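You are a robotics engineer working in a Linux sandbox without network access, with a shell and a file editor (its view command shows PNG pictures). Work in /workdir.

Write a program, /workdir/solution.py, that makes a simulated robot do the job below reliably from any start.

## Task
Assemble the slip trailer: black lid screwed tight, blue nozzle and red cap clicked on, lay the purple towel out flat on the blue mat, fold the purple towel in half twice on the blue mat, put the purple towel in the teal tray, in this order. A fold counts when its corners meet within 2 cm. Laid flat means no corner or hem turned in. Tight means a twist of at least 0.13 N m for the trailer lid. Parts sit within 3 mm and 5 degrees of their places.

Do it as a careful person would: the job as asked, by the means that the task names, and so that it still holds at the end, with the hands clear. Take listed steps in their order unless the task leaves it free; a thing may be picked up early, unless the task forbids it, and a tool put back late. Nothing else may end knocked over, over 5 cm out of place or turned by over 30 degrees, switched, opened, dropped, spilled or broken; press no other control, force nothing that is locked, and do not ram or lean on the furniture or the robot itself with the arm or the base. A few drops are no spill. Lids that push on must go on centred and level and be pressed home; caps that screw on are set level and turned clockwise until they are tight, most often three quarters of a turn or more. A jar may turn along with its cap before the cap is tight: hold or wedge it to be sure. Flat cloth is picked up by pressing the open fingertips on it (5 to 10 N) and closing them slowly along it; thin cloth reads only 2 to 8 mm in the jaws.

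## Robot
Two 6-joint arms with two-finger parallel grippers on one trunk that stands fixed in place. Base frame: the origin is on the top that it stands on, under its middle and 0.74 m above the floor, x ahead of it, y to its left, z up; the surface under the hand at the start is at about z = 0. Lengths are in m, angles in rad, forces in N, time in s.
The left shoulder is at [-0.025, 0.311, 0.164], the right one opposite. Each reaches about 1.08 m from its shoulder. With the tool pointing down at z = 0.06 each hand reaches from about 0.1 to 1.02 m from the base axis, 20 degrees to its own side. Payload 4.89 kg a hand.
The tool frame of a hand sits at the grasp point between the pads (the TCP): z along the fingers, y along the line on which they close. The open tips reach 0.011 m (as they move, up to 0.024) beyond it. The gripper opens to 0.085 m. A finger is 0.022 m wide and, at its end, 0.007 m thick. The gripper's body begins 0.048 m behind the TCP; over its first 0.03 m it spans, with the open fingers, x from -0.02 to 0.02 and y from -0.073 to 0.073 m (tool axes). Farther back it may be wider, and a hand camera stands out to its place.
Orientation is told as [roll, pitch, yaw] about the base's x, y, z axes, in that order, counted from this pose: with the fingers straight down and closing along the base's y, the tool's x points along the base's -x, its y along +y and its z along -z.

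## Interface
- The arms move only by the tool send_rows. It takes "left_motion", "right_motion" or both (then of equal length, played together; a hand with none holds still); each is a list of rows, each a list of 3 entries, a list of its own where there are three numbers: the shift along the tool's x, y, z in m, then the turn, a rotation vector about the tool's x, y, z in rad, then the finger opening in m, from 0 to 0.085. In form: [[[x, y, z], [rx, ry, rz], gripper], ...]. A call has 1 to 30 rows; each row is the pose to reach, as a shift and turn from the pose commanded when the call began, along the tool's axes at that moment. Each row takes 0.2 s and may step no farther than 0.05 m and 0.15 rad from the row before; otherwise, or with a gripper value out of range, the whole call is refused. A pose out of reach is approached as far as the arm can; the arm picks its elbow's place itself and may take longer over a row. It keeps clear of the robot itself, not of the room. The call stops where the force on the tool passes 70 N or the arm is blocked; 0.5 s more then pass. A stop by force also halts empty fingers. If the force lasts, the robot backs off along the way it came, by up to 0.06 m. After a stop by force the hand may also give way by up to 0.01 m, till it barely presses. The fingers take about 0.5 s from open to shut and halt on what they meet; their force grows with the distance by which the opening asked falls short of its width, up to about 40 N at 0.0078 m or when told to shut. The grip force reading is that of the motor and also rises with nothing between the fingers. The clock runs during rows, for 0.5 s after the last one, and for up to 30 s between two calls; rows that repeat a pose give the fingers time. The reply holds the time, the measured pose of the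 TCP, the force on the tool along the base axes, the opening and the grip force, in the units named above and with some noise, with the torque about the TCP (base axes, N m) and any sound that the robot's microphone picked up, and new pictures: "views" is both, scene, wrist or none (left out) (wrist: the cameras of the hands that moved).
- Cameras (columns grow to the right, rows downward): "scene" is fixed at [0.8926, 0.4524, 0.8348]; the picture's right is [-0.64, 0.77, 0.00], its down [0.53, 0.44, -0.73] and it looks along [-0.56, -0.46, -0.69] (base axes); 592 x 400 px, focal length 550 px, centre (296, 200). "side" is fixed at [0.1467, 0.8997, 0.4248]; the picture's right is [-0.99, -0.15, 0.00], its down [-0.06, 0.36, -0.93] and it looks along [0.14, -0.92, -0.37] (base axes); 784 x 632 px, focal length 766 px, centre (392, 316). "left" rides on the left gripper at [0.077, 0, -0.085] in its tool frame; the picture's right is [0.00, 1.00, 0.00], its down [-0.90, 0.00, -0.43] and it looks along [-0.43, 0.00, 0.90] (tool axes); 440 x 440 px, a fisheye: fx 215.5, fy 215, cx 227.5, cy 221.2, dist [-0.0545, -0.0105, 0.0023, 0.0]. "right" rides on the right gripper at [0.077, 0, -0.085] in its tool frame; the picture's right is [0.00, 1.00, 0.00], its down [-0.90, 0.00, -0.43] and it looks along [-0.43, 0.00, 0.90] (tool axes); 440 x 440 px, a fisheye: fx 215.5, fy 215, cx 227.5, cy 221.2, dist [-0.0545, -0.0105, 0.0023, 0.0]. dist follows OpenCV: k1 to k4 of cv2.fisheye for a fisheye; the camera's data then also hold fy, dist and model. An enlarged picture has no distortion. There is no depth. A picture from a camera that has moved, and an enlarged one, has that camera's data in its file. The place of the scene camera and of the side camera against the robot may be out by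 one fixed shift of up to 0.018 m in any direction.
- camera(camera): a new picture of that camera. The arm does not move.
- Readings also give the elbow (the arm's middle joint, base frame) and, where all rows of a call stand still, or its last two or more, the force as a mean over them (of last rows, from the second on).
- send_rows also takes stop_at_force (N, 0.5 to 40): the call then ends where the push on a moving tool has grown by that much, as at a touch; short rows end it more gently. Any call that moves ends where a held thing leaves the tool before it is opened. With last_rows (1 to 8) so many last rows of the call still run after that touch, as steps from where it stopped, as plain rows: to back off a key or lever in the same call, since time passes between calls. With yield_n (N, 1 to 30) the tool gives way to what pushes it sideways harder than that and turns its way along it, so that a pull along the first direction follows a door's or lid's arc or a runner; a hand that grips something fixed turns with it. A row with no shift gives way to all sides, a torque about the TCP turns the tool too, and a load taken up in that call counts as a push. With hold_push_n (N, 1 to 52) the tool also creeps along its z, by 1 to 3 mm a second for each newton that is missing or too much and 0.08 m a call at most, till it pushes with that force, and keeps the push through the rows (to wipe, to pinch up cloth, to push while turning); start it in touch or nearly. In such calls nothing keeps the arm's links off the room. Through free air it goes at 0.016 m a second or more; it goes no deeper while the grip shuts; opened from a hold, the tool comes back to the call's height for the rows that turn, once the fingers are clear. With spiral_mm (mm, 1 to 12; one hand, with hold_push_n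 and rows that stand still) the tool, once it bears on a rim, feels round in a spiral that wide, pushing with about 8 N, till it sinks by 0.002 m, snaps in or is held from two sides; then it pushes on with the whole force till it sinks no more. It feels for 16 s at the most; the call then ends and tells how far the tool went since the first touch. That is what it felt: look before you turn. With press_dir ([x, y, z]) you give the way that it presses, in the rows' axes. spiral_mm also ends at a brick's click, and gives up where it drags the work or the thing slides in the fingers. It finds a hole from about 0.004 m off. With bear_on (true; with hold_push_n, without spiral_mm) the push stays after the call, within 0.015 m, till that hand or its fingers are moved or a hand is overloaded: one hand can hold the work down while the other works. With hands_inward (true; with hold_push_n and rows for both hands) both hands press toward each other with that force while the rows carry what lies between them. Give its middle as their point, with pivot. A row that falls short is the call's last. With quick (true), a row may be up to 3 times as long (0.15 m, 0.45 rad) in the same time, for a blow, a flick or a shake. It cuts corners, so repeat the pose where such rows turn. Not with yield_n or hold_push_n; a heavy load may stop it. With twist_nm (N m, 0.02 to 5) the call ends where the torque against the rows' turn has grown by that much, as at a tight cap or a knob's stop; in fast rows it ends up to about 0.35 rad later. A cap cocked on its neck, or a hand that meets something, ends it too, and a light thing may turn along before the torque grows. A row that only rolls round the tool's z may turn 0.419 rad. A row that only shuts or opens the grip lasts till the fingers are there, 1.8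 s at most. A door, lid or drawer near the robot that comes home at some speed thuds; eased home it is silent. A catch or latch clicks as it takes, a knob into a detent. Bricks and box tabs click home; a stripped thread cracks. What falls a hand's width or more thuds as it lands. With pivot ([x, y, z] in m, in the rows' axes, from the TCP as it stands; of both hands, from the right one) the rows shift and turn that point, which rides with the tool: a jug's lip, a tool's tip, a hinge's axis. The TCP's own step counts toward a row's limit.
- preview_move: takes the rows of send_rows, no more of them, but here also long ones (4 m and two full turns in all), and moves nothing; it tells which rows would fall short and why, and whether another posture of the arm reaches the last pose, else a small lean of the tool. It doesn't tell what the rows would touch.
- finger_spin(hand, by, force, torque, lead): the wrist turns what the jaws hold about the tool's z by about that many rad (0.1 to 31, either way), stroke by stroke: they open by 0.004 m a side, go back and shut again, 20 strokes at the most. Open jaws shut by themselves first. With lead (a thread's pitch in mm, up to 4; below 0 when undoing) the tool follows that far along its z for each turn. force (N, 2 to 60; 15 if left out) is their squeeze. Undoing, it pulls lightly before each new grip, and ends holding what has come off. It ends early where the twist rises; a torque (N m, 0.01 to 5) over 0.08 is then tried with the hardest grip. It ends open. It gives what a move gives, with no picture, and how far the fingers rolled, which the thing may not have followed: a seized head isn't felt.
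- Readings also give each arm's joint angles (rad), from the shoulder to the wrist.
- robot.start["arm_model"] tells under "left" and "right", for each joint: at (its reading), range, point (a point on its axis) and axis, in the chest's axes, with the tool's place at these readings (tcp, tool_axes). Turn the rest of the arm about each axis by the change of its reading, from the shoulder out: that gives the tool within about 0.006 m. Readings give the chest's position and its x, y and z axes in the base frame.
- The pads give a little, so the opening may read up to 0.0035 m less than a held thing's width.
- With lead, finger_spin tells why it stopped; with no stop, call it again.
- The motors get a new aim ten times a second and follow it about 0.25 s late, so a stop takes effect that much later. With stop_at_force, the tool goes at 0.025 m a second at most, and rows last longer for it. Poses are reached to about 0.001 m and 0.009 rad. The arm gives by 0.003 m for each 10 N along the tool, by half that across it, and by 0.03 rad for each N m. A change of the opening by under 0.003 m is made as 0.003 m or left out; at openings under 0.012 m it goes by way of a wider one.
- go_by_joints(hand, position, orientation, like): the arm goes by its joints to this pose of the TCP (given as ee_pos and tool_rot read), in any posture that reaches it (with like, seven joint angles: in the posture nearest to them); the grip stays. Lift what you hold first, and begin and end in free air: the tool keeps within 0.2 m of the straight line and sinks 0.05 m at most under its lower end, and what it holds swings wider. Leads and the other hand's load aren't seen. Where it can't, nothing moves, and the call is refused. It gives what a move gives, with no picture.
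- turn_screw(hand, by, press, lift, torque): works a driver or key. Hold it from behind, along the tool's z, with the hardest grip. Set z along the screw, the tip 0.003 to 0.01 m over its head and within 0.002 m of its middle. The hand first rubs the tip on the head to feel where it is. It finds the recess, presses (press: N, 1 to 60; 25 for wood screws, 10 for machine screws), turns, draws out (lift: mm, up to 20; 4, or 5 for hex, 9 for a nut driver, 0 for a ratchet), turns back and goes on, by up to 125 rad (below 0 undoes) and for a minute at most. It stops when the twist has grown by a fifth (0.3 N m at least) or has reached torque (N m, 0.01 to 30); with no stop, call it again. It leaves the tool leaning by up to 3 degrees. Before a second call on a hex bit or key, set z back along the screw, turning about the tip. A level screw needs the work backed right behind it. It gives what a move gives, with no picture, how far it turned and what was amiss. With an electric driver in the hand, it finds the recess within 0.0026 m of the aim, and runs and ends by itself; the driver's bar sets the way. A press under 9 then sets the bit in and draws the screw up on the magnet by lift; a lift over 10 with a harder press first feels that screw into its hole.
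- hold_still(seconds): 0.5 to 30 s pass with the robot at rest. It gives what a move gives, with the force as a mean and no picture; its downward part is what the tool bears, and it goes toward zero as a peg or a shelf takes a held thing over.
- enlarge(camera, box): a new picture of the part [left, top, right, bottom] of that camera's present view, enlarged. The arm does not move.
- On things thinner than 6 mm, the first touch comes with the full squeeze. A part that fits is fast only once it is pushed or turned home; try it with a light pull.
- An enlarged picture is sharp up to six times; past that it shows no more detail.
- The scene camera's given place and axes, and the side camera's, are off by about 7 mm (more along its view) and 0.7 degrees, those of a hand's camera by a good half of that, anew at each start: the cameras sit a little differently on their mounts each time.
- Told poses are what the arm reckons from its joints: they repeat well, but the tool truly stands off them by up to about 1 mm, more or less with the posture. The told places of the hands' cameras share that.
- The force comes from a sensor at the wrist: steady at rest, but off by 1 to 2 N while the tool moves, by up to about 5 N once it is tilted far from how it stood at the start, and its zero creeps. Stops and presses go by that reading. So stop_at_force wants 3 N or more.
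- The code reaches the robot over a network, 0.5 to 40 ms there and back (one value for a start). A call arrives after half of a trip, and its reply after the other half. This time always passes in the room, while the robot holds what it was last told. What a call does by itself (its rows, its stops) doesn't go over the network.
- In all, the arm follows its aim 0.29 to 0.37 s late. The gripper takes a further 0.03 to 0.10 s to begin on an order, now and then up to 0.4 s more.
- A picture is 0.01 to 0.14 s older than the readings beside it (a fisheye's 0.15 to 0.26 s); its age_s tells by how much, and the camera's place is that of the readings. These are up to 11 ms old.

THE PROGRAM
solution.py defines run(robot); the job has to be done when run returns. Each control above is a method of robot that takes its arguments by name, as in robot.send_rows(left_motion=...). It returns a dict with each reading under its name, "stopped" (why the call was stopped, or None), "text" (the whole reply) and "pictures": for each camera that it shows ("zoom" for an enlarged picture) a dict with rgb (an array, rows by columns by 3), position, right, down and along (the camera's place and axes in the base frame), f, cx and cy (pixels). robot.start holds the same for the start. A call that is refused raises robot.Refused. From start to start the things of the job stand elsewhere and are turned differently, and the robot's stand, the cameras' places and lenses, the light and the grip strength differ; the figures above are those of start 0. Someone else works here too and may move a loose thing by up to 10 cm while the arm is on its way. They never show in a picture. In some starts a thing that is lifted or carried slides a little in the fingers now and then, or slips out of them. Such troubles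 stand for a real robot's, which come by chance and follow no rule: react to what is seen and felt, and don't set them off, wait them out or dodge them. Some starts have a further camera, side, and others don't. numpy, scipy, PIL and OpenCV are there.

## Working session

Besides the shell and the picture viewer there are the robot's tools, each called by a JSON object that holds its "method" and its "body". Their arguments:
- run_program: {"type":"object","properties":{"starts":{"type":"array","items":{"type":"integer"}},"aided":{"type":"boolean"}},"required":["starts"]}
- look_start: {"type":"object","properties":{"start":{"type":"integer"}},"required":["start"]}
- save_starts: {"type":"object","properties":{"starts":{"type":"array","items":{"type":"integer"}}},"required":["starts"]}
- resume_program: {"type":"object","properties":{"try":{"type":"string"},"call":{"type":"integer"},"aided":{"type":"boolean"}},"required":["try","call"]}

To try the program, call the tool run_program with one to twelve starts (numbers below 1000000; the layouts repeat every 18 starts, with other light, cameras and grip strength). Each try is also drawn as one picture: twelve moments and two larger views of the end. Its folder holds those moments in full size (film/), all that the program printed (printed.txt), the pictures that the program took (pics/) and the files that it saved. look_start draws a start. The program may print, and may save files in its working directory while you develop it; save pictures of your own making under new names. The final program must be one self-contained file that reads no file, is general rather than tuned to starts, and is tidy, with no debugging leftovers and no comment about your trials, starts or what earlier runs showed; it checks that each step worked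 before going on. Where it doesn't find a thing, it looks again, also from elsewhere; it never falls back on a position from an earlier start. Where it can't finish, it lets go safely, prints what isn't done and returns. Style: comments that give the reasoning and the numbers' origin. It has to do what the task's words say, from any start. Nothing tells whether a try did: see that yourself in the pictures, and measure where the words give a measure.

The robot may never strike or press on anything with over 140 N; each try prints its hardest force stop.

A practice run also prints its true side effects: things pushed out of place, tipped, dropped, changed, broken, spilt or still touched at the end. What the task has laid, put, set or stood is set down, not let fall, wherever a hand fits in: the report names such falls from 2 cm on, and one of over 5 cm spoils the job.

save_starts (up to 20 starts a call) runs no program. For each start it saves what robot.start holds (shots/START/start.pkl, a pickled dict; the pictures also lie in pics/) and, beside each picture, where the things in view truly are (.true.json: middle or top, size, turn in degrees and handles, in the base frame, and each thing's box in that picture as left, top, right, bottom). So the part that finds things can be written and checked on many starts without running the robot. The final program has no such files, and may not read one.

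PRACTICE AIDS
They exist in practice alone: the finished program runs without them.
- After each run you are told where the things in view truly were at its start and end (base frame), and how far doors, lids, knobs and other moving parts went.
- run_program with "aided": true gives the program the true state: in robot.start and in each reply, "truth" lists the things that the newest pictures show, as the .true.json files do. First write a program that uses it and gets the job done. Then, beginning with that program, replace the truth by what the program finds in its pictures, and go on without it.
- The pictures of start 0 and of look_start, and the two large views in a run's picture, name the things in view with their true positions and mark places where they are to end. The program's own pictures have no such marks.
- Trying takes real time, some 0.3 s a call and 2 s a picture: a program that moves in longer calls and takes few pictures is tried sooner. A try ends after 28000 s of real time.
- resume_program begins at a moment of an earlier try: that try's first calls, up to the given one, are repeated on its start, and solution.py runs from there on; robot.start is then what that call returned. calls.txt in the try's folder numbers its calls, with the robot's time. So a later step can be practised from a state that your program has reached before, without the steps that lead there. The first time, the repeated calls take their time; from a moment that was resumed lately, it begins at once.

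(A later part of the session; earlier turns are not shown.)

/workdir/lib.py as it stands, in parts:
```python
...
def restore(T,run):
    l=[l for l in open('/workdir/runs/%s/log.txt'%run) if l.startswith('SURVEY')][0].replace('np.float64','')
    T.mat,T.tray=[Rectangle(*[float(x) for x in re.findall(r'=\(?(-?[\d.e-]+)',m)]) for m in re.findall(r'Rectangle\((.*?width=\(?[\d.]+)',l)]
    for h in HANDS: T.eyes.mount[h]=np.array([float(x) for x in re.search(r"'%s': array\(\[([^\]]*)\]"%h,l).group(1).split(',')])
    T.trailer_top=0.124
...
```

{"method": "run_program", "body": {"starts": [243,244,245,246,247,248,250,251,252,253,254,255], "aided": true}}

```text
start 243: the program ran to its end; ended at 889 s after 414 calls; force stops 0; side effects: none; picture: runs/091_start243/film.png
truly, at the start (base frame, m): slip trailer bottle middle [0.577, -0.177, 0.042], turned -120.0 degrees; trailer lid middle [0.484, -0.202, 0.013], turned 88.0 degrees; trailer nozzle middle [0.269, -0.23, 0.007], turned -109.0 degrees; nozzle cap middle [0.358, -0.189, 0.008], turned 177.0 degrees; purple towel middle [0.3, 0.172, 0.021], its own corners [[0.219, 0.154, 0.003], [0.323, 0.248, 0.004], [0.432, 0.155, 0.003], [0.239, 0.074, 0.003]], 29% lying open; blue mat top [0.42, 0.125, 0.0], turned -90.0 degrees; teal tray top [0.41, -0.389, 0.004], turned -88.0 degrees; teal tray middle [0.41, -0.389, 0.02], turned 2.0 degrees; clay pat middle [0.86, -0.2, 0.134], turned -79.0 degrees
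truly, at the end (base frame, m): slip trailer bottle middle [0.577, -0.177, 0.042], turned -120.0 degrees; trailer lid middle [0.484, -0.202, 0.013], turned 88.0 degrees; trailer nozzle middle [0.269, -0.23, 0.007], turned -109.0 degrees; nozzle cap middle [0.358, -0.189, 0.008], turned 177.0 degrees; purple towel middle [0.419, 0.208, 0.011], its own corners [[0.421, 0.187, 0.003], [0.4, 0.371, 0.005], [0.342, 0.165, 0.032], [0.463, 0.003, 0.003]], 47% lying open; blue mat top [0.42, 0.125, 0.0], turned -90.0 degrees; teal tray top [0.41, -0.391, 0.004], turned -88.0 degrees; folded orange t-shirt middle [0.351, 0.55, 0.031], turned -89.0 degrees; teal tray middle [0.41, -0.391, 0.02], turned 2.0 degrees; folded orange t-shirt middle [0.35, 0.542, 0.01], turned -91.0 degrees; orange t-shirt middle [0.655, 0.575, 0.036], its own corners (two of the hem, then the upper outer ends) [[0.585, 0.573, 0.006], [0.647, 0.574, 0.006], [0.685, 0.479, 0.005], [0.598, 0.655, 0.009]], the middle of its top edge [0.74, 0.577, 0.007], 19% lying open; shirt basket middle [0.65, 0.57, 0.03], turned -90.0 degrees
truly, parts that move: clay scale tare button slides from 0 (shut) to 2 (open) mm: -0 at the start, -0 to -0 on the way, -0 at the end
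Mishap: forced tray.
Mishap: the left hand gets no hold of the towel.
Mishap: the left hand gets no hold of the towel.
Not done (the left hand gets no hold of the towel): lay the towel out, fold it twice and put it in the tray

start 244: the program ran to its end; ended at 1005 s after 452 calls; force stops 0; side effects: none; picture: runs/091_start244/film.png
truly, at the start (base frame, m): slip trailer bottle middle [0.557, -0.267, 0.042], turned -80.0 degrees; trailer lid middle [0.434, -0.293, 0.013], turned -106.0 degrees; trailer nozzle middle [0.37, -0.292, 0.007], turned -89.0 degrees; nozzle cap middle [0.268, -0.334, 0.008], turned -165.0 degrees; purple towel middle [0.25, 0.072, 0.021], its own corners [[0.169, 0.054, 0.003], [0.273, 0.148, 0.004], [0.382, 0.055, 0.003], [0.189, -0.025, 0.003]], 29% lying open; blue mat top [0.37, 0.025, 0.0], turned -90.0 degrees; teal tray top [0.316, -0.5, 0.004], turned -97.0 degrees; teal tray middle [0.316, -0.5, 0.02], turned -7.0 degrees; clay pat middle [0.81, -0.45, 0.134], turned -81.0 degrees; round sponge middle [0.82, -0.56, 0.134]; clay pat middle [0.81, -0.375, 0.134], turned -79.0 degrees; clay pat middle [0.81, -0.3, 0.134], turned -79.0 degrees
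truly, at the end (base frame, m): slip trailer bottle middle [0.557, -0.267, 0.042], turned -80.0 degrees; trailer lid middle [0.434, -0.293, 0.013], turned -106.0 degrees; trailer nozzle middle [0.37, -0.292, 0.007], turned -89.0 degrees; nozzle cap middle [0.268, -0.334, 0.008], turned -165.0 degrees; purple towel middle [0.442, 0.024, 0.004], its own corners [[0.567, 0.231, 0.006], [0.583, -0.158, 0.003], [0.312, -0.169, 0.003], [0.352, 0.068, 0.01]], 87% lying open; blue mat top [0.37, 0.025, 0.0], turned -90.0 degrees; teal tray top [0.316, -0.505, 0.004], turned -97.0 degrees; folded orange t-shirt middle [0.301, 0.45, 0.031], turned -89.0 degrees; teal tray middle [0.316, -0.505, 0.02], turned -7.0 degrees; folded orange t-shirt middle [0.3, 0.442, 0.01], turned -91.0 degrees; orange t-shirt middle [0.605, 0.475, 0.036], its own corners (two of the hem, then the upper outer ends) [[0.535, 0.473, 0.006], [0.596, 0.474, 0.006], [0.635, 0.379, 0.005], [0.548, 0.556, 0.009]], the middle of its top edge [0.69, 0.477, 0.007], 19% lying open; shirt basket middle [0.6, 0.47, 0.03], turned -90.0 degrees; clay pat middle [0.81, -0.45, 0.134], turned -81.0 degrees; round sponge middle [0.82, -0.56, 0.134]; clay pat middle [0.81, -0.375, 0.134], turned -79.0 degrees
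truly, parts that move: clay scale tare button slides from 0 (shut) to 2 (open) mm: -0 at the start, -0 to -0 on the way, -0 at the end
Mishap: forced tray.
Mishap: a move ended early (stopped in row 17 (left hand): the held thing left the tool; the commanded pose is now the measured one).
Mishap: the towel does not lie flat.
Not done (the towel does not lie flat): lay the towel out, fold it twice and put it in the tray

start 245: the program ran to its end; ended at 693 s after 332 calls; force stops 0; side effects: none; picture: runs/091_start245/film.png
truly, at the start (base frame, m): slip trailer bottle middle [0.305, -0.176, 0.042], turned -87.0 degrees; trailer lid middle [0.515, -0.187, 0.013], turned -126.0 degrees; trailer nozzle middle [0.213, -0.283, 0.007], turned -98.0 degrees; nozzle cap middle [0.462, -0.167, 0.008], turned 176.0 degrees; purple towel middle [0.3, 0.172, 0.021], its own corners [[0.219, 0.154, 0.003], [0.323, 0.248, 0.004], [0.432, 0.155, 0.003], [0.239, 0.074, 0.003]], 29% lying open; blue mat top [0.42, 0.125, 0.0], turned -90.0 degrees; teal tray top [0.499, -0.397, 0.004], turned -87.0 degrees; teal tray middle [0.499, -0.397, 0.02], turned 3.0 degrees; round sponge middle [0.87, -0.46, 0.134]; clay pat middle [0.86, -0.35, 0.134], turned -81.0 degrees
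truly, at the end (base frame, m): slip trailer bottle middle [0.305, -0.176, 0.042], turned -87.0 degrees; trailer lid middle [0.515, -0.187, 0.013], turned -126.0 degrees; trailer nozzle middle [0.213, -0.283, 0.007], turned -98.0 degrees; nozzle cap middle [0.462, -0.167, 0.008], turned 176.0 degrees; purple towel middle [0.376, 0.158, 0.02], its own corners [[0.467, 0.08, 0.003], [0.344, 0.056, 0.023], [0.311, 0.075, 0.004], [0.405, 0.075, 0.009]], 26% lying open; blue mat top [0.42, 0.125, 0.0], turned -90.0 degrees; teal tray top [0.499, -0.401, 0.004], turned -87.0 degrees; folded orange t-shirt middle [0.351, 0.55, 0.031], turned -89.0 degrees; teal tray middle [0.499, -0.401, 0.02], turned 3.0 degrees; folded orange t-shirt middle [0.35, 0.542, 0.01], turned -91.0 degrees; orange t-shirt middle [0.655, 0.575, 0.036], its own corners (two of the hem, then the upper outer ends) [[0.585, 0.573, 0.006], [0.647, 0.574, 0.006], [0.685, 0.479, 0.005], [0.598, 0.655, 0.009]], the middle of its top edge [0.74, 0.577, 0.007], 19% lying open; shirt basket middle [0.65, 0.57, 0.03], turned -90.0 degrees
truly, parts that move: clay scale tare button slides from 0 (shut) to 2 (open) mm: -0 at the start, -0 to -0 on the way, -0 at the end
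Mishap: forced tray.
Mishap: a move ended early (stopped in row 9 (left hand): the held thing left the tool; the commanded pose is now the measured one).
Mishap: the left hand has no hold of the towel.
Not done (the left hand has no hold of the towel): lay the towel out, fold it twice and put it in the tray

start 246: the program ran to its end; ended at 1081 s after 497 calls; force stops 0; side effects: none; picture: runs/091_start246/film.png
truly, at the start (base frame, m): slip trailer bottle middle [0.412, -0.202, 0.042], turned -40.0 degrees; trailer lid middle [0.564, -0.235, 0.013], turned -45.0 degrees; trailer nozzle middle [0.271, -0.261, 0.007], turned 71.0 degrees; nozzle cap middle [0.481, -0.23, 0.008], turned -109.0 degrees; purple towel middle [0.25, 0.122, 0.021], its own corners [[0.169, 0.104, 0.003], [0.273, 0.198, 0.004], [0.382, 0.105, 0.003], [0.189, 0.024, 0.003]], 29% lying open; blue mat top [0.37, 0.075, 0.0], turned -90.0 degrees; teal tray top [0.459, -0.417, 0.004], turned -92.0 degrees; teal tray middle [0.459, -0.417, 0.02], turned -2.0 degrees; round sponge middle [0.82, -0.51, 0.134]; clay pat middle [0.81, -0.4, 0.134], turned -81.0 degrees
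truly, at the end (base frame, m): slip trailer bottle middle [0.412, -0.202, 0.042], turned -40.0 degrees; trailer lid middle [0.564, -0.235, 0.013], turned -45.0 degrees; trailer nozzle middle [0.271, -0.261, 0.007], turned 71.0 degrees; nozzle cap middle [0.481, -0.23, 0.008], turned -109.0 degrees; purple towel middle [0.432, -0.468, 0.016], its own corners [[0.52, -0.535, 0.008], [0.521, -0.529, 0.006], [0.531, -0.524, 0.029], [0.526, -0.536, 0.013]], 26% lying open; blue mat top [0.37, 0.075, 0.0], turned -90.0 degrees; teal tray top [0.459, -0.426, 0.004], turned -92.0 degrees; teal tray middle [0.459, -0.426, 0.02], turned -2.0 degrees; folded orange t-shirt middle [0.301, 0.5, 0.031], turned -89.0 degrees; folded orange t-shirt middle [0.3, 0.492, 0.01], turned -91.0 degrees; orange t-shirt middle [0.605, 0.525, 0.036], its own corners (two of the hem, then the upper outer ends) [[0.535, 0.523, 0.006], [0.597, 0.524, 0.006], [0.635, 0.429, 0.005], [0.548, 0.605, 0.009]], the middle of its top edge [0.69, 0.527, 0.007], 19% lying open; shirt basket middle [0.6, 0.52, 0.03], turned -90.0 degrees; round sponge middle [0.82, -0.51, 0.134]; clay pat middle [0.81, -0.4, 0.134], turned -81.0 degrees; clay pat middle [0.81, -0.325, 0.134], turned -79.0 degrees
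truly, parts that move: clay scale tare button slides from 0 (shut) to 2 (open) mm: -0 at the start, -0 to -0 on the way, -0 at the end
Mishap: forced tray.
Mishap: the left hand has no hold of the towel.
Done.

start 247: the program ran to its end; ended at 560 s after 292 calls; force stops 0; side effects: none; picture: runs/091_start247/film.png
truly, at the start (base frame, m): slip trailer bottle middle [0.547, -0.265, 0.042], turned -45.0 degrees; trailer lid middle [0.442, -0.273, 0.013], turned -2.0 degrees; trailer nozzle middle [0.277, -0.293, 0.007], turned -9.0 degrees; nozzle cap middle [0.166, -0.289, 0.008], turned -148.0 degrees; purple towel middle [0.25, 0.072, 0.021], its own corners [[0.169, 0.054, 0.003], [0.273, 0.148, 0.004], [0.382, 0.055, 0.003], [0.189, -0.025, 0.003]], 29% lying open; blue mat top [0.37, 0.025, 0.0], turned -90.0 degrees; teal tray top [0.312, -0.505, 0.004], turned -89.0 degrees; clay pat middle [0.81, -0.3, 0.134], turned -79.0 degrees; clay pat middle [0.81, -0.375, 0.134], turned -79.0 degrees; clay pat middle [0.81, -0.45, 0.134], turned -81.0 degrees; clay scale tare button middle [0.945, -0.324, 0.139], slid to -0.0 (shut 0.0, open 0.002); round sponge middle [0.82, -0.56, 0.134]; clay scale middle [1.0, -0.41, 0.129], turned 180.0 degrees
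truly, at the end (base frame, m): slip trailer bottle middle [0.547, -0.265, 0.042], turned -45.0 degrees; trailer lid middle [0.442, -0.273, 0.013], turned -2.0 degrees; trailer nozzle middle [0.277, -0.293, 0.007], turned -9.0 degrees; nozzle cap middle [0.166, -0.289, 0.008], turned -148.0 degrees; purple towel middle [0.403, 0.098, 0.014], its own corners [[0.495, 0.036, 0.033], [0.468, 0.005, 0.009], [0.469, 0.003, 0.003], [0.48, 0.056, 0.003]], 27% lying open; blue mat top [0.37, 0.025, 0.0], turned -90.0 degrees; teal tray top [0.312, -0.508, 0.004], turned -89.0 degrees; folded orange t-shirt middle [0.301, 0.45, 0.031], turned -89.0 degrees; teal tray middle [0.312, -0.508, 0.02], turned 1.0 degrees; folded orange t-shirt middle [0.3, 0.442, 0.01], turned -91.0 degrees; orange t-shirt middle [0.605, 0.475, 0.036], its own corners (two of the hem, then the upper outer ends) [[0.535, 0.473, 0.006], [0.596, 0.474, 0.006], [0.635, 0.379, 0.005], [0.548, 0.556, 0.009]], the middle of its top edge [0.69, 0.477, 0.007], 19% lying open; shirt basket middle [0.6, 0.47, 0.03], turned -90.0 degrees; clay pat middle [0.81, -0.45, 0.134], turned -81.0 degrees; round sponge middle [0.82, -0.56, 0.134]; clay pat middle [0.81, -0.375, 0.134], turned -79.0 degrees
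truly, parts that move: clay scale tare button slides from 0 (shut) to 2 (open) mm: -0 at the start, -0 to -0 on the way, -0 at the end
Mishap: forced tray.
Mishap: the left hand gets no hold of the towel.
Mishap: the left hand gets no hold of the towel.
Not done (the left hand gets no hold of the towel): lay the towel out, fold it twice and put it in the tray

start 248: the program ran to its end; ended at 1164 s after 545 calls; force stops 0; side effects: none; picture: runs/091_start248/film.png
truly, at the start (base frame, m): slip trailer bottle middle [0.384, -0.231, 0.042], turned -91.0 degrees; trailer lid middle [0.245, -0.283, 0.013], turned -71.0 degrees; trailer nozzle middle [0.182, -0.213, 0.007], turned -64.0 degrees; nozzle cap middle [0.114, -0.266, 0.008], turned 71.0 degrees; purple towel middle [0.25, 0.122, 0.021], its own corners [[0.169, 0.104, 0.003], [0.273, 0.198, 0.004], [0.382, 0.105, 0.003], [0.189, 0.024, 0.003]], 29% lying open; blue mat top [0.37, 0.075, 0.0], turned -90.0 degrees; teal tray top [0.409, -0.452, 0.004], turned -94.0 degrees; teal tray middle [0.409, -0.452, 0.02], turned -4.0 degrees; round sponge middle [0.82, -0.51, 0.134]
truly, at the end (base frame, m): slip trailer bottle middle [0.384, -0.231, 0.042], turned -91.0 degrees; trailer lid middle [0.245, -0.283, 0.013], turned -71.0 degrees; trailer nozzle middle [0.182, -0.213, 0.007], turned -64.0 degrees; nozzle cap middle [0.114, -0.266, 0.008], turned 71.0 degrees; purple towel middle [0.38, -0.499, 0.018], its own corners [[0.459, -0.567, 0.007], [0.465, -0.563, 0.008], [0.466, -0.569, 0.027], [0.48, -0.558, 0.024]], 25% lying open; blue mat top [0.37, 0.075, 0.0], turned -90.0 degrees; teal tray top [0.408, -0.458, 0.004], turned -94.0 degrees; teal tray middle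 [0.408, -0.458, 0.02], turned -4.0 degrees; folded orange t-shirt middle [0.301, 0.5, 0.031], turned -89.0 degrees; folded orange t-shirt middle [0.3, 0.492, 0.01], turned -91.0 degrees; orange t-shirt middle [0.605, 0.525, 0.036], its own corners (two of the hem, then the upper outer ends) [[0.535, 0.523, 0.006], [0.597, 0.524, 0.006], [0.635, 0.429, 0.005], [0.548, 0.605, 0.009]], the middle of its top edge [0.69, 0.527, 0.007], 19% lying open; shirt basket middle [0.6, 0.52, 0.03], turned -90.0 degrees; round sponge middle [0.82, -0.51, 0.134]; clay pat middle [0.81, -0.4, 0.134], turned -81.0 degrees; clay pat middle [0.81, -0.325, 0.134], turned -79.0 degrees
truly, parts that move: clay scale tare button slides from 0 (shut) to 2 (open) mm: -0 at the start, -0 to -0 on the way, -0 at the end
Mishap: forced tray.
Mishap: a move ended early (stopped in row 9 (left hand): the held thing left the tool; the commanded pose is now the measured one).
Done.

start 250: the program ran to its end; ended at 602 s after 289 calls; force stops 0; side effects: none; picture: runs/091_start250/film.png
truly, at the start (base frame, m): slip trailer bottle middle [0.53, -0.169, 0.042], turned 169.0 degrees; trailer lid middle [0.407, -0.199, 0.013], turned 144.0 degrees; trailer nozzle middle [0.257, -0.175, 0.007], turned -163.0 degrees; nozzle cap middle [0.475, -0.21, 0.008], turned -83.0 degrees; purple towel middle [0.3, 0.172, 0.021], its own corners [[0.219, 0.154, 0.003], [0.323, 0.248, 0.004], [0.432, 0.155, 0.003], [0.239, 0.074, 0.003]], 29% lying open; blue mat top [0.42, 0.125, 0.0], turned -90.0 degrees; teal tray top [0.33, -0.395, 0.004], turned -94.0 degrees
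truly, at the end (base frame, m): slip trailer bottle middle [0.53, -0.169, 0.042], turned 169.0 degrees; trailer lid middle [0.407, -0.199, 0.013], turned 144.0 degrees; trailer nozzle middle [0.257, -0.175, 0.007], turned -163.0 degrees; nozzle cap middle [0.475, -0.21, 0.008], turned -83.0 degrees; purple towel middle [0.44, 0.188, 0.012], its own corners [[0.426, 0.177, 0.003], [0.446, 0.394, 0.003], [0.412, 0.256, 0.003], [0.411, -0.042, 0.017]], 53% lying open; blue mat top [0.42, 0.125, 0.0], turned -90.0 degrees; teal tray top [0.33, -0.395, 0.004], turned -94.0 degrees; folded orange t-shirt middle [0.351, 0.55, 0.031], turned -89.0 degrees; folded orange t-shirt middle [0.35, 0.542, 0.01], turned -91.0 degrees; teal tray middle [0.33, -0.395, 0.02], turned -4.0 degrees; orange t-shirt middle [0.655, 0.575, 0.036], its own corners (two of the hem, then the upper outer ends) [[0.585, 0.573, 0.006], [0.647, 0.574, 0.006], [0.685, 0.479, 0.005], [0.598, 0.655, 0.009]], the middle of its top edge [0.74, 0.577, 0.007], 19% lying open; shirt basket middle [0.65, 0.57, 0.03], turned -90.0 degrees
truly, parts that move: clay scale tare button slides from 0 (shut) to 2 (open) mm: -0 at the start, -0 to -0 on the way, -0 at the end
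Mishap: the towel has not kept its folds in the tray.
Mishap: a move ended early (stopped in row 8 (left hand): the held thing left the tool; the commanded pose is now the measured one).
Mishap: the right hand gets no hold of the towel.
Not done (the right hand gets no hold of the towel): lay the towel out, fold it twice and put it in the tray

start 251: the program ran to its end; ended at 717 s after 357 calls; force stops 0; side effects: none; picture: runs/091_start251/film.png
truly, at the start (base frame, m): slip trailer bottle middle [0.583, -0.319, 0.042], turned 60.0 degrees; trailer lid middle [0.441, -0.272, 0.013], turned 137.0 degrees; trailer nozzle middle [0.352, -0.261, 0.007], turned 149.0 degrees; nozzle cap middle [0.321, -0.329, 0.008], turned -3.0 degrees; purple towel middle [0.3, 0.072, 0.021], its own corners [[0.219, 0.054, 0.003], [0.323, 0.148, 0.004], [0.432, 0.055, 0.003], [0.239, -0.026, 0.003]], 29% lying open; blue mat top [0.42, 0.025, 0.0], turned -90.0 degrees; teal tray top [0.369, -0.48, 0.004], turned -86.0 degrees; teal tray middle [0.369, -0.48, 0.02], turned 4.0 degrees
truly, at the end (base frame, m): slip trailer bottle middle [0.583, -0.319, 0.042], turned 60.0 degrees; trailer lid middle [0.441, -0.272, 0.013], turned 137.0 degrees; trailer nozzle middle [0.352, -0.261, 0.007], turned 149.0 degrees; nozzle cap middle [0.321, -0.329, 0.008], turned -3.0 degrees; purple towel middle [0.346, -0.53, 0.016], its own corners [[0.44, -0.591, 0.008], [0.443, -0.584, 0.007], [0.444, -0.578, 0.029], [0.446, -0.591, 0.013]], 26% lying open; blue mat top [0.42, 0.025, 0.0], turned -90.0 degrees; teal tray top [0.37, -0.487, 0.004], turned -86.0 degrees; teal tray middle [0.37, -0.487, 0.02], turned 4.0 degrees; folded orange t-shirt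 middle [0.351, 0.45, 0.031], turned -89.0 degrees; folded orange t-shirt middle [0.35, 0.442, 0.01], turned -91.0 degrees; orange t-shirt middle [0.655, 0.475, 0.036], its own corners (two of the hem, then the upper outer ends) [[0.585, 0.473, 0.006], [0.647, 0.474, 0.006], [0.685, 0.379, 0.005], [0.598, 0.555, 0.009]], the middle of its top edge [0.74, 0.477, 0.007], 19% lying open; shirt basket middle [0.65, 0.47, 0.03], turned -90.0 degrees
truly, parts that move: clay scale tare button slides from 0 (shut) to 2 (open) mm: -0 at the start, -0 to -0 on the way, -0 at the end
Mishap: forced tray.
Done.

start 252: the program ran to its end; ended at 994 s after 491 calls; force stops 0; side effects: none; picture: runs/091_start252/film.png
truly, at the start (base frame, m): slip trailer bottle middle [0.543, -0.162, 0.042], turned 14.0 degrees; trailer lid middle [0.409, -0.198, 0.013], turned -108.0 degrees; trailer nozzle middle [0.233, -0.135, 0.007], turned -75.0 degrees; nozzle cap middle [0.278, -0.233, 0.008], turned 59.0 degrees; purple towel middle [0.3, 0.172, 0.021], its own corners [[0.219, 0.154, 0.003], [0.323, 0.248, 0.004], [0.432, 0.155, 0.003], [0.239, 0.075, 0.003]], 29% lying open; blue mat top [0.42, 0.125, 0.0], turned -90.0 degrees; teal tray top [0.489, -0.382, 0.004], turned -85.0 degrees; teal tray middle [0.489, -0.382, 0.02], turned 5.0 degrees; clay pat middle [0.86, -0.2, 0.134], turned -79.0 degrees
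truly, at the end (base frame, m): slip trailer bottle middle [0.543, -0.162, 0.042], turned 14.0 degrees; trailer lid middle [0.409, -0.198, 0.013], turned -108.0 degrees; trailer nozzle middle [0.233, -0.135, 0.007], turned -75.0 degrees; nozzle cap middle [0.278, -0.233, 0.008], turned 59.0 degrees; purple towel middle [0.468, -0.434, 0.016], its own corners [[0.567, -0.488, 0.009], [0.563, -0.484, 0.007], [0.571, -0.478, 0.03], [0.572, -0.492, 0.013]], 27% lying open; blue mat top [0.42, 0.125, 0.0], turned -90.0 degrees; teal tray top [0.489, -0.391, 0.004], turned -85.0 degrees; folded orange t-shirt middle [0.351, 0.55, 0.031], turned -89.0 degrees; folded orange t-shirt middle [0.35, 0.542, 0.01], turned -91.0 degrees; teal tray middle [0.489, -0.391, 0.02], turned 5.0 degrees; orange t-shirt middle [0.655, 0.575, 0.036], its own corners (two of the hem, then the upper outer ends) [[0.585, 0.573, 0.006], [0.646, 0.574, 0.006], [0.685, 0.479, 0.005], [0.598, 0.656, 0.009]], the middle of its top edge [0.74, 0.577, 0.007], 19% lying open; shirt basket middle [0.65, 0.57, 0.03], turned -90.0 degrees
truly, parts that move: clay scale tare button slides from 0 (shut) to 2 (open) mm: -0 at the start, -0 to -0 on the way, -0 at the end
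Mishap: forced tray.
Mishap: the corners of the second fold do not meet.
Done.

start 253: the program ran to its end; ended at 1010 s after 514 calls; force stops 0; side effects: none; picture: runs/091_start253/film.png
truly, at the start (base frame, m): slip trailer bottle middle [0.511, -0.189, 0.042], turned -31.0 degrees; trailer lid middle [0.213, -0.176, 0.013], turned -91.0 degrees; trailer nozzle middle [0.337, -0.223, 0.007], turned -31.0 degrees; nozzle cap middle [0.248, -0.225, 0.008], turned 94.0 degrees; purple towel middle [0.25, 0.172, 0.021], its own corners [[0.169, 0.154, 0.003], [0.273, 0.248, 0.004], [0.382, 0.155, 0.003], [0.189, 0.074, 0.003]], 29% lying open; blue mat top [0.37, 0.125, 0.0], turned -90.0 degrees; teal tray top [0.42, -0.414, 0.004], turned -75.0 degrees; clay pat middle [0.81, -0.2, 0.134], turned -79.0 degrees; teal tray middle [0.42, -0.414, 0.02], turned 15.0 degrees; round sponge middle [0.82, -0.46, 0.134]; clay pat middle [0.81, -0.275, 0.134], turned -79.0 degrees; clay pat middle [0.81, -0.35, 0.134], turned -81.0 degrees
truly, at the end (base frame, m): slip trailer bottle middle [0.511, -0.189, 0.042], turned -31.0 degrees; trailer lid middle [0.213, -0.176, 0.013], turned -91.0 degrees; trailer nozzle middle [0.337, -0.223, 0.007], turned -31.0 degrees; nozzle cap middle [0.248, -0.225, 0.008], turned 94.0 degrees; purple towel middle [0.405, -0.464, 0.015], its own corners [[0.511, -0.491, 0.032], [0.511, -0.505, 0.014], [0.512, -0.503, 0.008], [0.511, -0.495, 0.007]], 27% lying open; blue mat top [0.37, 0.125, 0.0], turned -90.0 degrees; teal tray top [0.421, -0.417, 0.004], turned -75.0 degrees; folded orange t-shirt middle [0.301, 0.55, 0.031], turned -89.0 degrees; teal tray middle [0.421, -0.417, 0.02], turned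 15.0 degrees; folded orange t-shirt middle [0.3, 0.542, 0.01], turned -91.0 degrees; orange t-shirt middle [0.605, 0.575, 0.036], its own corners (two of the hem, then the upper outer ends) [[0.535, 0.573, 0.006], [0.597, 0.574, 0.006], [0.635, 0.479, 0.005], [0.548, 0.655, 0.009]], the middle of its top edge [0.69, 0.577, 0.007], 19% lying open; shirt basket middle [0.6, 0.57, 0.03], turned -90.0 degrees; round sponge middle [0.82, -0.46, 0.134]; clay pat middle [0.81, -0.35, 0.134], turned -81.0 degrees
truly, parts that move: clay scale tare button slides from 0 (shut) to 2 (open) mm: -0 at the start, -0 to -0 on the way, -0 at the end
Mishap: a layer of the towel has slipped out of the fingers.
Mishap: the towel does not lie within the tray.
Done.

start 254: the program ran to its end; ended at 942 s after 479 calls; force stops 1, the hardest at 70 N; side effects: none; picture: runs/091_start254/film.png
truly, at the start (base frame, m): slip trailer bottle middle [0.579, -0.176, 0.042], turned -90.0 degrees; trailer lid middle [0.358, -0.207, 0.013], turned -66.0 degrees; trailer nozzle middle [0.222, -0.265, 0.007], turned 170.0 degrees; nozzle cap middle [0.487, -0.168, 0.008], turned 136.0 degrees; purple towel middle [0.3, 0.172, 0.021], its own corners [[0.219, 0.154, 0.003], [0.323, 0.248, 0.004], [0.432, 0.155, 0.003], [0.239, 0.074, 0.003]], 29% lying open; blue mat top [0.42, 0.125, 0.0], turned -90.0 degrees; teal tray top [0.451, -0.405, 0.004], turned -76.0 degrees; teal tray middle [0.451, -0.405, 0.02], turned 14.0 degrees
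truly, at the end (base frame, m): slip trailer bottle middle [0.579, -0.176, 0.042], turned -90.0 degrees; trailer lid middle [0.358, -0.207, 0.013], turned -66.0 degrees; trailer nozzle middle [0.222, -0.265, 0.007], turned 170.0 degrees; nozzle cap middle [0.487, -0.168, 0.008], turned 136.0 degrees; purple towel middle [0.429, -0.426, 0.016], its own corners [[0.537, -0.45, 0.034], [0.541, -0.46, 0.015], [0.535, -0.437, 0.017], [0.535, -0.455, 0.007]], 27% lying open; blue mat top [0.42, 0.125, 0.0], turned -90.0 degrees; teal tray top [0.451, -0.408, 0.004], turned -76.0 degrees; folded orange t-shirt middle [0.351, 0.55, 0.031], turned -89.0 degrees; teal tray middle [0.451, -0.408, 0.02], turned 14.0 degrees; folded orange t-shirt middle [0.35, 0.542, 0.01], turned -91.0 degrees; orange t-shirt middle [0.655, 0.575, 0.036], its own corners (two of the hem, then the upper outer ends) [[0.585, 0.573, 0.006], [0.647, 0.574, 0.006], [0.685, 0.479, 0.005], [0.598, 0.655, 0.009]], the middle of its top edge [0.74, 0.577, 0.007], 19% lying open; shirt basket middle [0.65, 0.57, 0.03], turned -90.0 degrees
truly, parts that move: clay scale tare button slides from 0 (shut) to 2 (open) mm: -0 at the start, -0 to -0 on the way, -0 at the end
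Mishap: forced tray.
Mishap: the towel does not lie flat.
Done.

start 255: the program ran to its end; ended at 749 s after 365 calls; force stops 0; side effects: none; picture: runs/091_start255/film.png
truly, at the start (base frame, m): slip trailer bottle middle [0.501, -0.186, 0.042], turned -41.0 degrees; trailer lid middle [0.402, -0.205, 0.013], turned 78.0 degrees; trailer nozzle middle [0.348, -0.168, 0.007], turned 51.0 degrees; nozzle cap middle [0.301, -0.201, 0.008], turned -13.0 degrees; purple towel middle [0.3, 0.172, 0.021], its own corners [[0.219, 0.154, 0.003], [0.323, 0.248, 0.004], [0.432, 0.155, 0.003], [0.239, 0.074, 0.003]], 29% lying open; blue mat top [0.42, 0.125, 0.0], turned -90.0 degrees; teal tray top [0.417, -0.397, 0.004], turned -77.0 degrees; teal tray middle [0.417, -0.397, 0.02], turned 13.0 degrees; clay pat middle [0.86, -0.2, 0.134], turned -79.0 degrees; clay pat middle [0.86, -0.275, 0.134], turned -79.0 degrees; clay pat middle [0.86, -0.35, 0.134], turned -81.0 degrees; round sponge middle [0.87, -0.46, 0.134]
truly, at the end (base frame, m): slip trailer bottle middle [0.501, -0.186, 0.042], turned -41.0 degrees; trailer lid middle [0.402, -0.205, 0.013], turned 78.0 degrees; trailer nozzle middle [0.348, -0.168, 0.007], turned 51.0 degrees; nozzle cap middle [0.301, -0.201, 0.008], turned -13.0 degrees; purple towel middle [0.507, 0.135, 0.004], its own corners [[0.383, -0.068, 0.003], [0.389, 0.328, 0.004], [0.552, 0.339, 0.009], [0.572, -0.056, 0.009]], 81% lying open; blue mat top [0.42, 0.125, 0.0], turned -90.0 degrees; teal tray top [0.418, -0.401, 0.004], turned -77.0 degrees; folded orange t-shirt middle [0.351, 0.55, 0.031], turned -89.0 degrees; teal tray middle [0.418, -0.401, 0.02], turned 13.0 degrees; folded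 orange t-shirt middle [0.35, 0.542, 0.01], turned -91.0 degrees; orange t-shirt middle [0.655, 0.575, 0.036], its own corners (two of the hem, then the upper outer ends) [[0.585, 0.573, 0.006], [0.647, 0.574, 0.006], [0.685, 0.479, 0.005], [0.598, 0.655, 0.009]], the middle of its top edge [0.74, 0.577, 0.007], 19% lying open; shirt basket middle [0.65, 0.57, 0.03], turned -90.0 degrees
truly, parts that move: clay scale tare button slides from 0 (shut) to 2 (open) mm: -0 at the start, -0 to -0 on the way, -0 at the end
Mishap: forced tray.
Mishap: the towel does not lie flat.
Mishap: the left hand gets no hold of the towel.
Not done (the left hand gets no hold of the towel): lay the towel out, fold it twice and put it in the tray
```

```bash
cd /workdir; for s in 243 244 245 246 247 248 250 255; do echo "== $s"; grep -E "^(CYCLE|TRIED|TROUBLE|WEAK|TRAIL|HEM|TIP|PINCH|STAGGER)" runs/091_start$s/log.txt | awk '/CYCLE 1/{p=1} p' | sed 's/array//g; s/np.float64//g' | cut -c1-110 | tr '\n' ';' | sed 's/  */ /g'; echo; done
```

```text
== 243
CYCLE 1 {};PINCH [(0.0068, 20.8)];TIP (([0.5253, 0.2237, 0. ]), ([ 0.998 , 0.0635, -0. ]), 0.04);WEAK left 0.0075 13.7;PINCH [(0.0065, 23.1)];TRIED left 0.02 0.04 0.0065;TRAIL (([0.3841, 0.093 , 0. ]), ([-0.0218, -0.9998, -0. ])) 0.2870046723673663;TIP (([0.3841, 0.093 , 0. ]), ([-0.0218, -0.9998, -0. ]));PINCH [(0.0047, 31.0)];TRIED left 0.02 0.04 0.0047;TRAIL (([0.3851, 0.1009, 0. ]), ([-0.341 , -0.9401, -0. ])) 0.27926605934495385;TIP (([0.3851, 0.1009, 0. ]), ([-0.341 , -0.9401, -0. ]));PINCH [(0.0104, 29.0)];TRIED left 0.02 0.04 0.0104;TRAIL (([0.4396, 0.0889, 0. ]), ([ 0.1511, -0.9885, -0. ])) 0.28684415708660227;TIP (([0.4396, 0.0889, 0. ]), ([ 0.1511, -0.9885, -0. ]));PINCH [(0.0039, 30.5)];TRIED left 0.02 0.04 0.0039;TRAIL (([0.4329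, 0.0613, 0. ]), ([ 0.2849, -0.9586, -0. ])) 0.31431640507517783;TIP (([0.4329, 0.0613, 0. ]), ([ 0.2849, -0.9586, -0. ]));WEAK left 0.0021 4.7;PINCH [(0.0, 24.8)];WEAK left 0.0021 4.6;PINCH [(0.0, 24.4)];WEAK left 0.0021 5.4;PINCH [(0.0, 25.5)];TROUBLE the left hand gets no hold of the towel ;CYCLE 2 {};TIP (([0.4087, 0.4131, 0. ]), ([ 0.0384, 0.9993, -0. ]), 0.04);WEAK left 0.0068 14.6;PINCH [(0.0044, 31.3)];TRIED left 0.02 0.04 0.0044;TRAIL (([0.444 , 0.0873, 0. ]), ([-0.0881, -0.9961, -0. ])) 0.2903898985227821;TIP (([0.444 , 0.0873, 0. ]), ([-0.0881, -0.9961, -0. ]));PINCH [(0.0068, 17.0)];TRIED left 0.02 0.04 0.0068;TRAIL (([0.463 , 0.0091, 0. ]), ([ 0.3195, -0.9476, -0. ])) 0.36755189787990733;TIP (([0.463 , 0.0091, 0. ]), ([ 0.3195, -0.9476, -0. ]));WEAK left 0.0031 8.4;PINCH [(0.0, 24.9)];WEAK left 0.0023 5.2;PINCH [(0.0, 25.2)];WEAK left 0.0021 4.0;PINCH [(0.0, 25.3)];TROUBLE the left hand gets no hold of the towel ;
== 244
CYCLE 1 {};PINCH [(0.0095, 24.1)];TIP (([0.4988, 0.1165, 0. ]), ([ 0.9558, 0.2941, -0. ]), 0.04);PINCH [(0.0082, 21.1)];TRIED left 0.02 0.04 0.0082;TRAIL (([0.3262, 0.0354, 0. ]), ([-0.186 , -0.9826, -0. ])) 0.2547370370056288;TIP (([0.3262, 0.0354, 0. ]), ([-0.186 , -0.9826, -0. ]));PINCH [(0.0109, 24.6)];TRIED left 0.02 0.04 0.0109;TRAIL (([0.3902, 0.0336, 0. ]), ([-0.5074, -0.8617, -0. ])) 0.24924010161002255;TIP (([0.3902, 0.0336, 0. ]), ([-0.5074, -0.8617, -0. ]));WEAK left 0.0088 12.4;PINCH [(0.0068, 24.9)];TRIED left 0.02 0.04 0.0068;TRAIL (([0.4629, 0.0102, 0. ]), ([ 0.5668, -0.8239, -0. ])) 0.27768324638568026;TIP (([0.4629, 0.0102, 0. ]), ([ 0.5668, -0.8239, -0. ]));PINCH [(0.0041, 24.9)];TRIED left 0.02 0.04 0.0041;TRAIL (([ 0.4921, -0.0094, 0. ]), ([ 0.6326, -0.7744, -0. ])) 0.3049777257771131;TIP (([ 0.4921, -0.0094, 0. ]), ([ 0.6326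, -0.7744, -0. ]));WEAK left 0.0085 15.9;PINCH [(0.0071, 12.9)];TRIED left 0.02 0.04 0.0071;TRAIL (([ 0.3626, -0.1116, 0. ]), ([-0.4562, -0.8899, -0. ])) 0.38860570018624285;TIP (([ 0.3626, -0.1116, 0. ]), ([-0.4562, -0.8899, -0. ]));WEAK left 0.0048 3.8;PINCH [(0.0044, 3.1)];TRIED left 0.02 0.04 0.0044;TROUBLE a move ended early (stopped in row 17 (left hand): the held thing left the tool; the commanded pose is;CYCLE 2 {};TIP (([0.4177, 0.0664, 0. ]), ([ 0.7096, 0.7046, -0. ]), 0.04);PINCH [(0.0031, 24.9)];TRIED left 0.02 0.04 0.0031;TRAIL (([ 0.4616, -0.1099, 0. ]), ([-0.0426, -0.9991, -0. ])) 0.39099369997466477;TIP (([ 0.4616, -0.1099, 0. ]), ([-0.0426, -0.9991, -0. ]));PINCH [(0.0044, 24.8)];TRIED left 0.02 0.04 0.0044;TRAIL (([ 0.4254, -0.101 , 0. ]), ([ 0.0204, -0.9998, -0. ])) 0.3770492242010014;TIP (([ 0.4254, -0.101 , 0. ]), ([ 0.0204, -0.9998, -0. ]));WEAK left 0.0082 13.9;PINCH [(0.0075, 12.9)];TRIED left 0.02 0.04 0.0075;TRAIL (([ 0.4769, -0.1506, 0. ]), ([ 0.118, -0.993, -0. ])) 0.43090038391949675;PINCH [(0.0044, 25.0)];TRIED right 0.022 0.04 0.0044;HEM 0.08205333947997355;PINCH [(0.0044, 25.2)];TROUBLE the towel does not lie flat ;
== 245
CYCLE 1 {};PINCH [(0.0182, 30.0)];TIP (([0.4673, 0.3027, 0. ]), ([ 0.4583, 0.8888, -0. ]), 0.04);PINCH [(0.0045, 31.1)];TRIED left 0.02 0.04 0.0045;TRAIL (([ 0.4106, -0.0365, 0. ]), ([-0.3232, -0.9463, -0. ])) 0.4080100824215649;PINCH [(0.0038, 31.0)];TRIED right 0.022 0.04 0.0038;HEM -0.1529159000916225;TIP (([0.5354, 0.1865, 0. ]), ([ 0.9917, 0.1283, -0. ]));WEAK left 0.0016 4.1;PINCH [(0.0, 25.1)];WEAK left 0.0035 8.6;PINCH [(0.0038, 3.7)];TRIED left 0.028 0.04 0.0038;TROUBLE a move ended early (stopped in row 9 (left hand): the held thing left the tool; the commanded pose is ;CYCLE 2 {};TIP (([0.3848, 0.3628, 0. ]),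 ([-0.0503, 0.9987, -0. ]), 0.04);PINCH [(0.0048, 31.2)];TRIED left 0.02 0.04 0.0048;TRAIL (([ 0.3999, -0.0526, 0. ]), ([-0.5138, -0.8579, -0. ])) 0.4237034937655022;PINCH [(0.0038, 30.6)];TRIED right 0.022 0.04 0.0038;HEM -0.14495269108272119;TIP (([0.5281, 0.2006, 0. ]), ([ 0.977 , 0.2131, -0. ]));PINCH [(0.0, 24.8)];WEAK left 0.0035 6.5;PINCH [(0.0026, 30.7)];TRIED left 0.028 0.04 0.0026;PINCH [(0.0035, 31.2)];TRIED left 0.04 0.04 0.0035;TROUBLE the left hand has no hold of the towel ;
== 246
CYCLE 1 {};PINCH [(0.0185, 31.4)];TIP (([0.4547, 0.2475, 0. ]), ([ 0.4063, 0.9137, -0. ]), 0.04);PINCH [(0.0096, 31.9)];TRIED left 0.02 0.04 0.0096;TRAIL (([0.4109, 0.1419, 0. ]), ([ 0.1078, -0.9942, -0. ])) 0.19513779842093937;TIP (([0.4109, 0.1419, 0. ]), ([ 0.1078, -0.9942, -0. ]));PINCH [(0.0077, 29.9)];TRIED left 0.02 0.04 0.0077;TRAIL (([0.3695, 0.1455, 0. ]), ([-0.1996, -0.9799, -0. ])) 0.19255221262322525;TIP (([0.3695, 0.1455, 0. ]), ([-0.1996, -0.9799, -0. ]));WEAK left 0.0077 13.3;PINCH [(0.006, 32.7)];TRIED left 0.02 0.04 0.006;TRAIL (([0.3401, 0.0618, 0. ]), ([-0.374 , -0.9274, -0. ])) 0.27667894148866995;TIP (([0.3401, 0.0618, 0. ]), ([-0.374 , -0.9274, -0. ]));PINCH [(0.0084, 32.6)];TRIED left 0.02 0.04 0.0084;TRAIL (([0.4224, 0.0577, 0. ]), ([ 0.16 , -0.9871, -0. ])) 0.273267217479164;TIP (([0.4224, 0.0577, 0. ]), ([ 0.16 , -0.9871, -0. ]));WEAK left 0.0031 7.0;PINCH [(0.0031, 3.8)];TRIED left 0.02 0.04 0.0031;TROUBLE the left hand has no hold of the towel ;CYCLE 2 {};TIP (([0.4488, 0.1945, 0. ]), ([ 0.5305, 0.8477, -0. ]), 0.04);WEAK left 0.0072 13.4;PINCH [(0.0067, 13.7)];TRIED left 0.02 0.04 0.0067;TRAIL (([ 0.419 , -0.0372, 0. ]), ([ 0.4505, -0.8928, -0. ])) 0.3652972162863329;TIP (([ 0.419 , -0.0372, 0. ]), ([ 0.4505, -0.8928, -0. ]));PINCH [(0.0048, 32.1)];TRIED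 left 0.02 0.04 0.0048;TRAIL (([ 0.3114, -0.0423, 0. ]), ([-0.4249, -0.9052, -0. ])) 0.38078646962079093;TIP (([ 0.3114, -0.0423, 0. ]), ([-0.4249, -0.9052, -0. ]));PINCH [(0.0077, 16.9)];TRIED left 0.02 0.04 0.0077;TRAIL (([ 0.422 , -0.0988, 0. ]), ([-0.159 , -0.9873, -0. ])) 0.42400492562180686;WEAK right 0.0065 12.4;PINCH [(0.006, 11.2)];TRIED right 0.022 0.04 0.006;HEM 0.11877555355039156;PINCH [(0.0043, 32.8)];WEAK left 0.006 8.3;WEAK right 0.0065 9.1;PINCH [(0.0043, 33.3), (0.006, 8.4)];PINCH [(0.0084, 32.7), (0.0084, 29.1)];STAGGER 0.015 0.19980495316641667;PINCH [(0.0149, 32.5)];STAGGER 0.018000000000000002 0.05452541794095728;STAGGER 0.014499999999999999 0.12501362391880583;
== 247
CYCLE 1 {};PINCH [(0.016, 36.9)];TIP (([0.4728, 0.166 , 0. ]), ([ 0.6597, 0.7516, -0. ]), 0.028);WEAK left 0.0048 5.8;PINCH [(0.0, 30.5)];PINCH [(0.0, 30.4)];PINCH [(0.0, 30.5)];TROUBLE the left hand gets no hold of the towel ;CYCLE 2 {};TIP (([0.4836, 0.1724, 0. ]), ([ 0.7022, 0.712 , -0. ]), 0.028);WEAK left 0.0036 3.9;PINCH [(0.0, 21.8)];PINCH [(0.0, 30.9)];PINCH [(0.0, 30.8)];TROUBLE the left hand gets no hold of the towel ;
== 248
CYCLE 1 {};PINCH [(0.0076, 27.4)];TIP (([0.5218, 0.1438, 0. ]), ([ 0.968, 0.251, -0. ]), 0.04);PINCH [(0.0079, 21.7)];TRIED left 0.02 0.04 0.0079;TRAIL (([0.3236, 0.1658, 0. ]), ([-0.6658, -0.7461, -0. ])) 0.19164592486901677;TIP (([0.3236, 0.1658, 0. ]), ([-0.6658, -0.7461, -0. ]));PINCH [(0.0068, 20.2)];TRIED left 0.02 0.04 0.0068;TRAIL (([0.4181, 0.0316, 0. ]), ([-0.1536, -0.9881, -0. ])) 0.2974758239249541;TIP (([0.4181, 0.0316, 0. ]), ([-0.1536, -0.9881, -0. ]));PINCH [(0.004, 39.8)];TRIED left 0.02 0.04 0.004;TRAIL (([0.3768, 0.0291, 0. ]), ([ 0.0285, -0.9996, -0. ])) 0.3010150420126162;TIP (([0.3768, 0.0291, 0. ]), ([ 0.0285, -0.9996, -0. ]));PINCH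 [(0.0036, 40.1)];TRIED left 0.02 0.04 0.0036;TRAIL (([0.3845, 0.0242, 0. ]), ([-0.312 , -0.9501, -0. ])) 0.30740713786122814;TIP (([0.3845, 0.0242, 0. ]), ([-0.312 , -0.9501, -0. ]));PINCH [(0.004, 39.4)];TRIED left 0.02 0.04 0.004;TRAIL (([ 0.3028, -0.1123, 0. ]), ([-0.209 , -0.9779, -0. ])) 0.4484891359052399;PINCH [(0.0065, 21.1)];TRIED right 0.022 0.04 0.0065;HEM -0.1325079592117284;TIP (([0.5364, 0.1711, 0. ]), ([ 0.9655, 0.2605, -0. ]));WEAK left 0.0016 5.2;PINCH [(0.0, 32.3)];WEAK left 0.0036 7.7;PINCH [(0.0032, 6.2)];TRIED left 0.028 0.04 0.0032;TROUBLE a move ended early (stopped in row 9 (left hand): the held thing left the tool; the commanded pose is ;CYCLE 2 {};TIP (([0.3418, 0.3234, 0. ]), ([-0.1843, 0.9829, -0. ]), 0.04);PINCH [(0.004, 39.8)];TRIED left 0.02 0.04 0.004;TRAIL (([ 0.3215, -0.1029, 0. ]), ([-0.0162, -0.9999, -0. ])) 0.4357730066023285;PINCH [(0.0049, 40.1)];TRIED right 0.022 0.04 0.0049;HEM -0.0950152461883076;TIP (([0.5224, 0.1876, 0. ]), ([ 0.8379, 0.5458, -0. ]));PINCH [(0.0036, 39.7)];TRIED left 0.02 0.04 0.0036;TRAIL (([ 0.4003, -0.1108, 0. ]), ([-0.0864, -0.9963, -0. ])) 0.43666530307346435;WEAK right 0.0016 5.9;PINCH [(0.0, 32.4)];WEAK right 0.0043 10.8;PINCH [(0.0032, 40.1)];TRIED right 0.035 0.04 0.0032;HEM 0.13555148541181616;WEAK right 0.004 15.5;PINCH [(0.0049, 3.6)];WEAK left 0.0056 8.0;PINCH [(0.004, 35.1), (0.004, 39.8)];PINCH [(0.0101, 32.6), (0.0079, 30.5)];STAGGER 0.0195 0.2363063097000122;PINCH [(0.0128, 36.4)];STAGGER 0.018500000000000003 0.10115740980420793;STAGGER 0.0055000000000000005 0.10653865337371826;
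== 250
CYCLE 1 {};PINCH [(0.0156, 22.1)];TIP (([0.4865, 0.2816, 0. ]), ([ 0.5836, 0.812 , -0. ]), 0.028);WEAK left 0.0063 7.5;PINCH [(0.0036, 22.4)];TRIED left 0.02 0.028 0.0036;TROUBLE a move ended early (stopped in row 8 (left hand): the held thing left the tool; the commanded pose is ;CYCLE 2 {};TIP (([0.5029, 0.0844, 0. ]), ([ 0.9757, 0.2191, -0. ]), 0.04);WEAK left 0.0081 12.0;PINCH [(0.0072, 16.1)];TRIED left 0.02 0.04 0.0072;TRAIL (([0.3908, 0.0784, 0. ]), ([-0.0255, -0.9997, -0. ])) 0.30107122547896736;TIP (([0.3908, 0.0784, 0. ]), ([-0.0255, -0.9997, -0. ]));PINCH [(0.0081, 19.2)];TRIED left 0.02 0.04 0.0081;TRAIL (([ 0.4074, -0.0433, 0. ]), ([-0.1391, -0.9903, -0. ])) 0.41692706369723537;WEAK right 0.0036 3.5;PINCH [(0.0, 17.8)];WEAK right 0.0024 4.8;PINCH [(0.0, 17.9)];WEAK right 0.0045 5.2;PINCH [(0.0027, 22.1)];TRIED right 0.05 0.04 0.0027;TROUBLE the right hand gets no hold of the towel ;
== 255
CYCLE 1 {};PINCH [(0.0091, 26.9)];TIP (([0.5015, 0.2653, 0. ]), ([ 0.6535, 0.7569, -0. ]), 0.04);PINCH [(0.008, 26.7)];TRIED left 0.02 0.04 0.008;TRAIL (([ 0.4189, -0.0082, 0. ]), ([-0.1619, -0.9868, -0. ])) 0.38453620984663933;TIP (([ 0.4189, -0.0082, 0. ]), ([-0.1619, -0.9868, -0. ]));PINCH [(0.0048, 16.8)];TRIED left 0.02 0.04 0.0048;TRAIL (([0.4585, 0.0163, 0. ]), ([ 0.5944, -0.8042, -0. ])) 0.36398232215988274;TIP (([0.4585, 0.0163, 0. ]), ([ 0.5944, -0.8042, -0. ]));PINCH [(0.004, 26.9)];TRIED left 0.02 0.04 0.004;TRAIL (([ 0.4144, -0.0081, 0. ]), ([ 0.1124, -0.9937, -0. ])) 0.3839174843065049;TIP (([ 0.4144, -0.0081, 0. ]), ([ 0.1124, -0.9937, -0. ]));PINCH [(0.004, 27.3)];TRIED left 0.02 0.04 0.004;TRAIL (([ 0.3427, -0.0333, 0. ]), ([-0.4472, -0.8944, -0. ])) 0.4160006742667583;PINCH [(0.0099, 26.6)];TRIED right 0.022 0.04 0.0099;HEM 0.13944418629986238;WEAK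 right 0.0072 9.8;PINCH [(0.0045, 20.8)];TROUBLE the towel does not lie flat ;CYCLE 2 {};TIP (([0.6157, 0.3167, 0. ]), ([ 0.7757, 0.6311, -0. ]), 0.028);WEAK left 0.0051 6.1;PINCH [(0.0, 21.6)];WEAK left 0.0051 5.3;PINCH [(0.0, 21.5)];WEAK left 0.004 5.1;PINCH [(0.0, 21.9)];TROUBLE the left hand gets no hold of the towel ;
```

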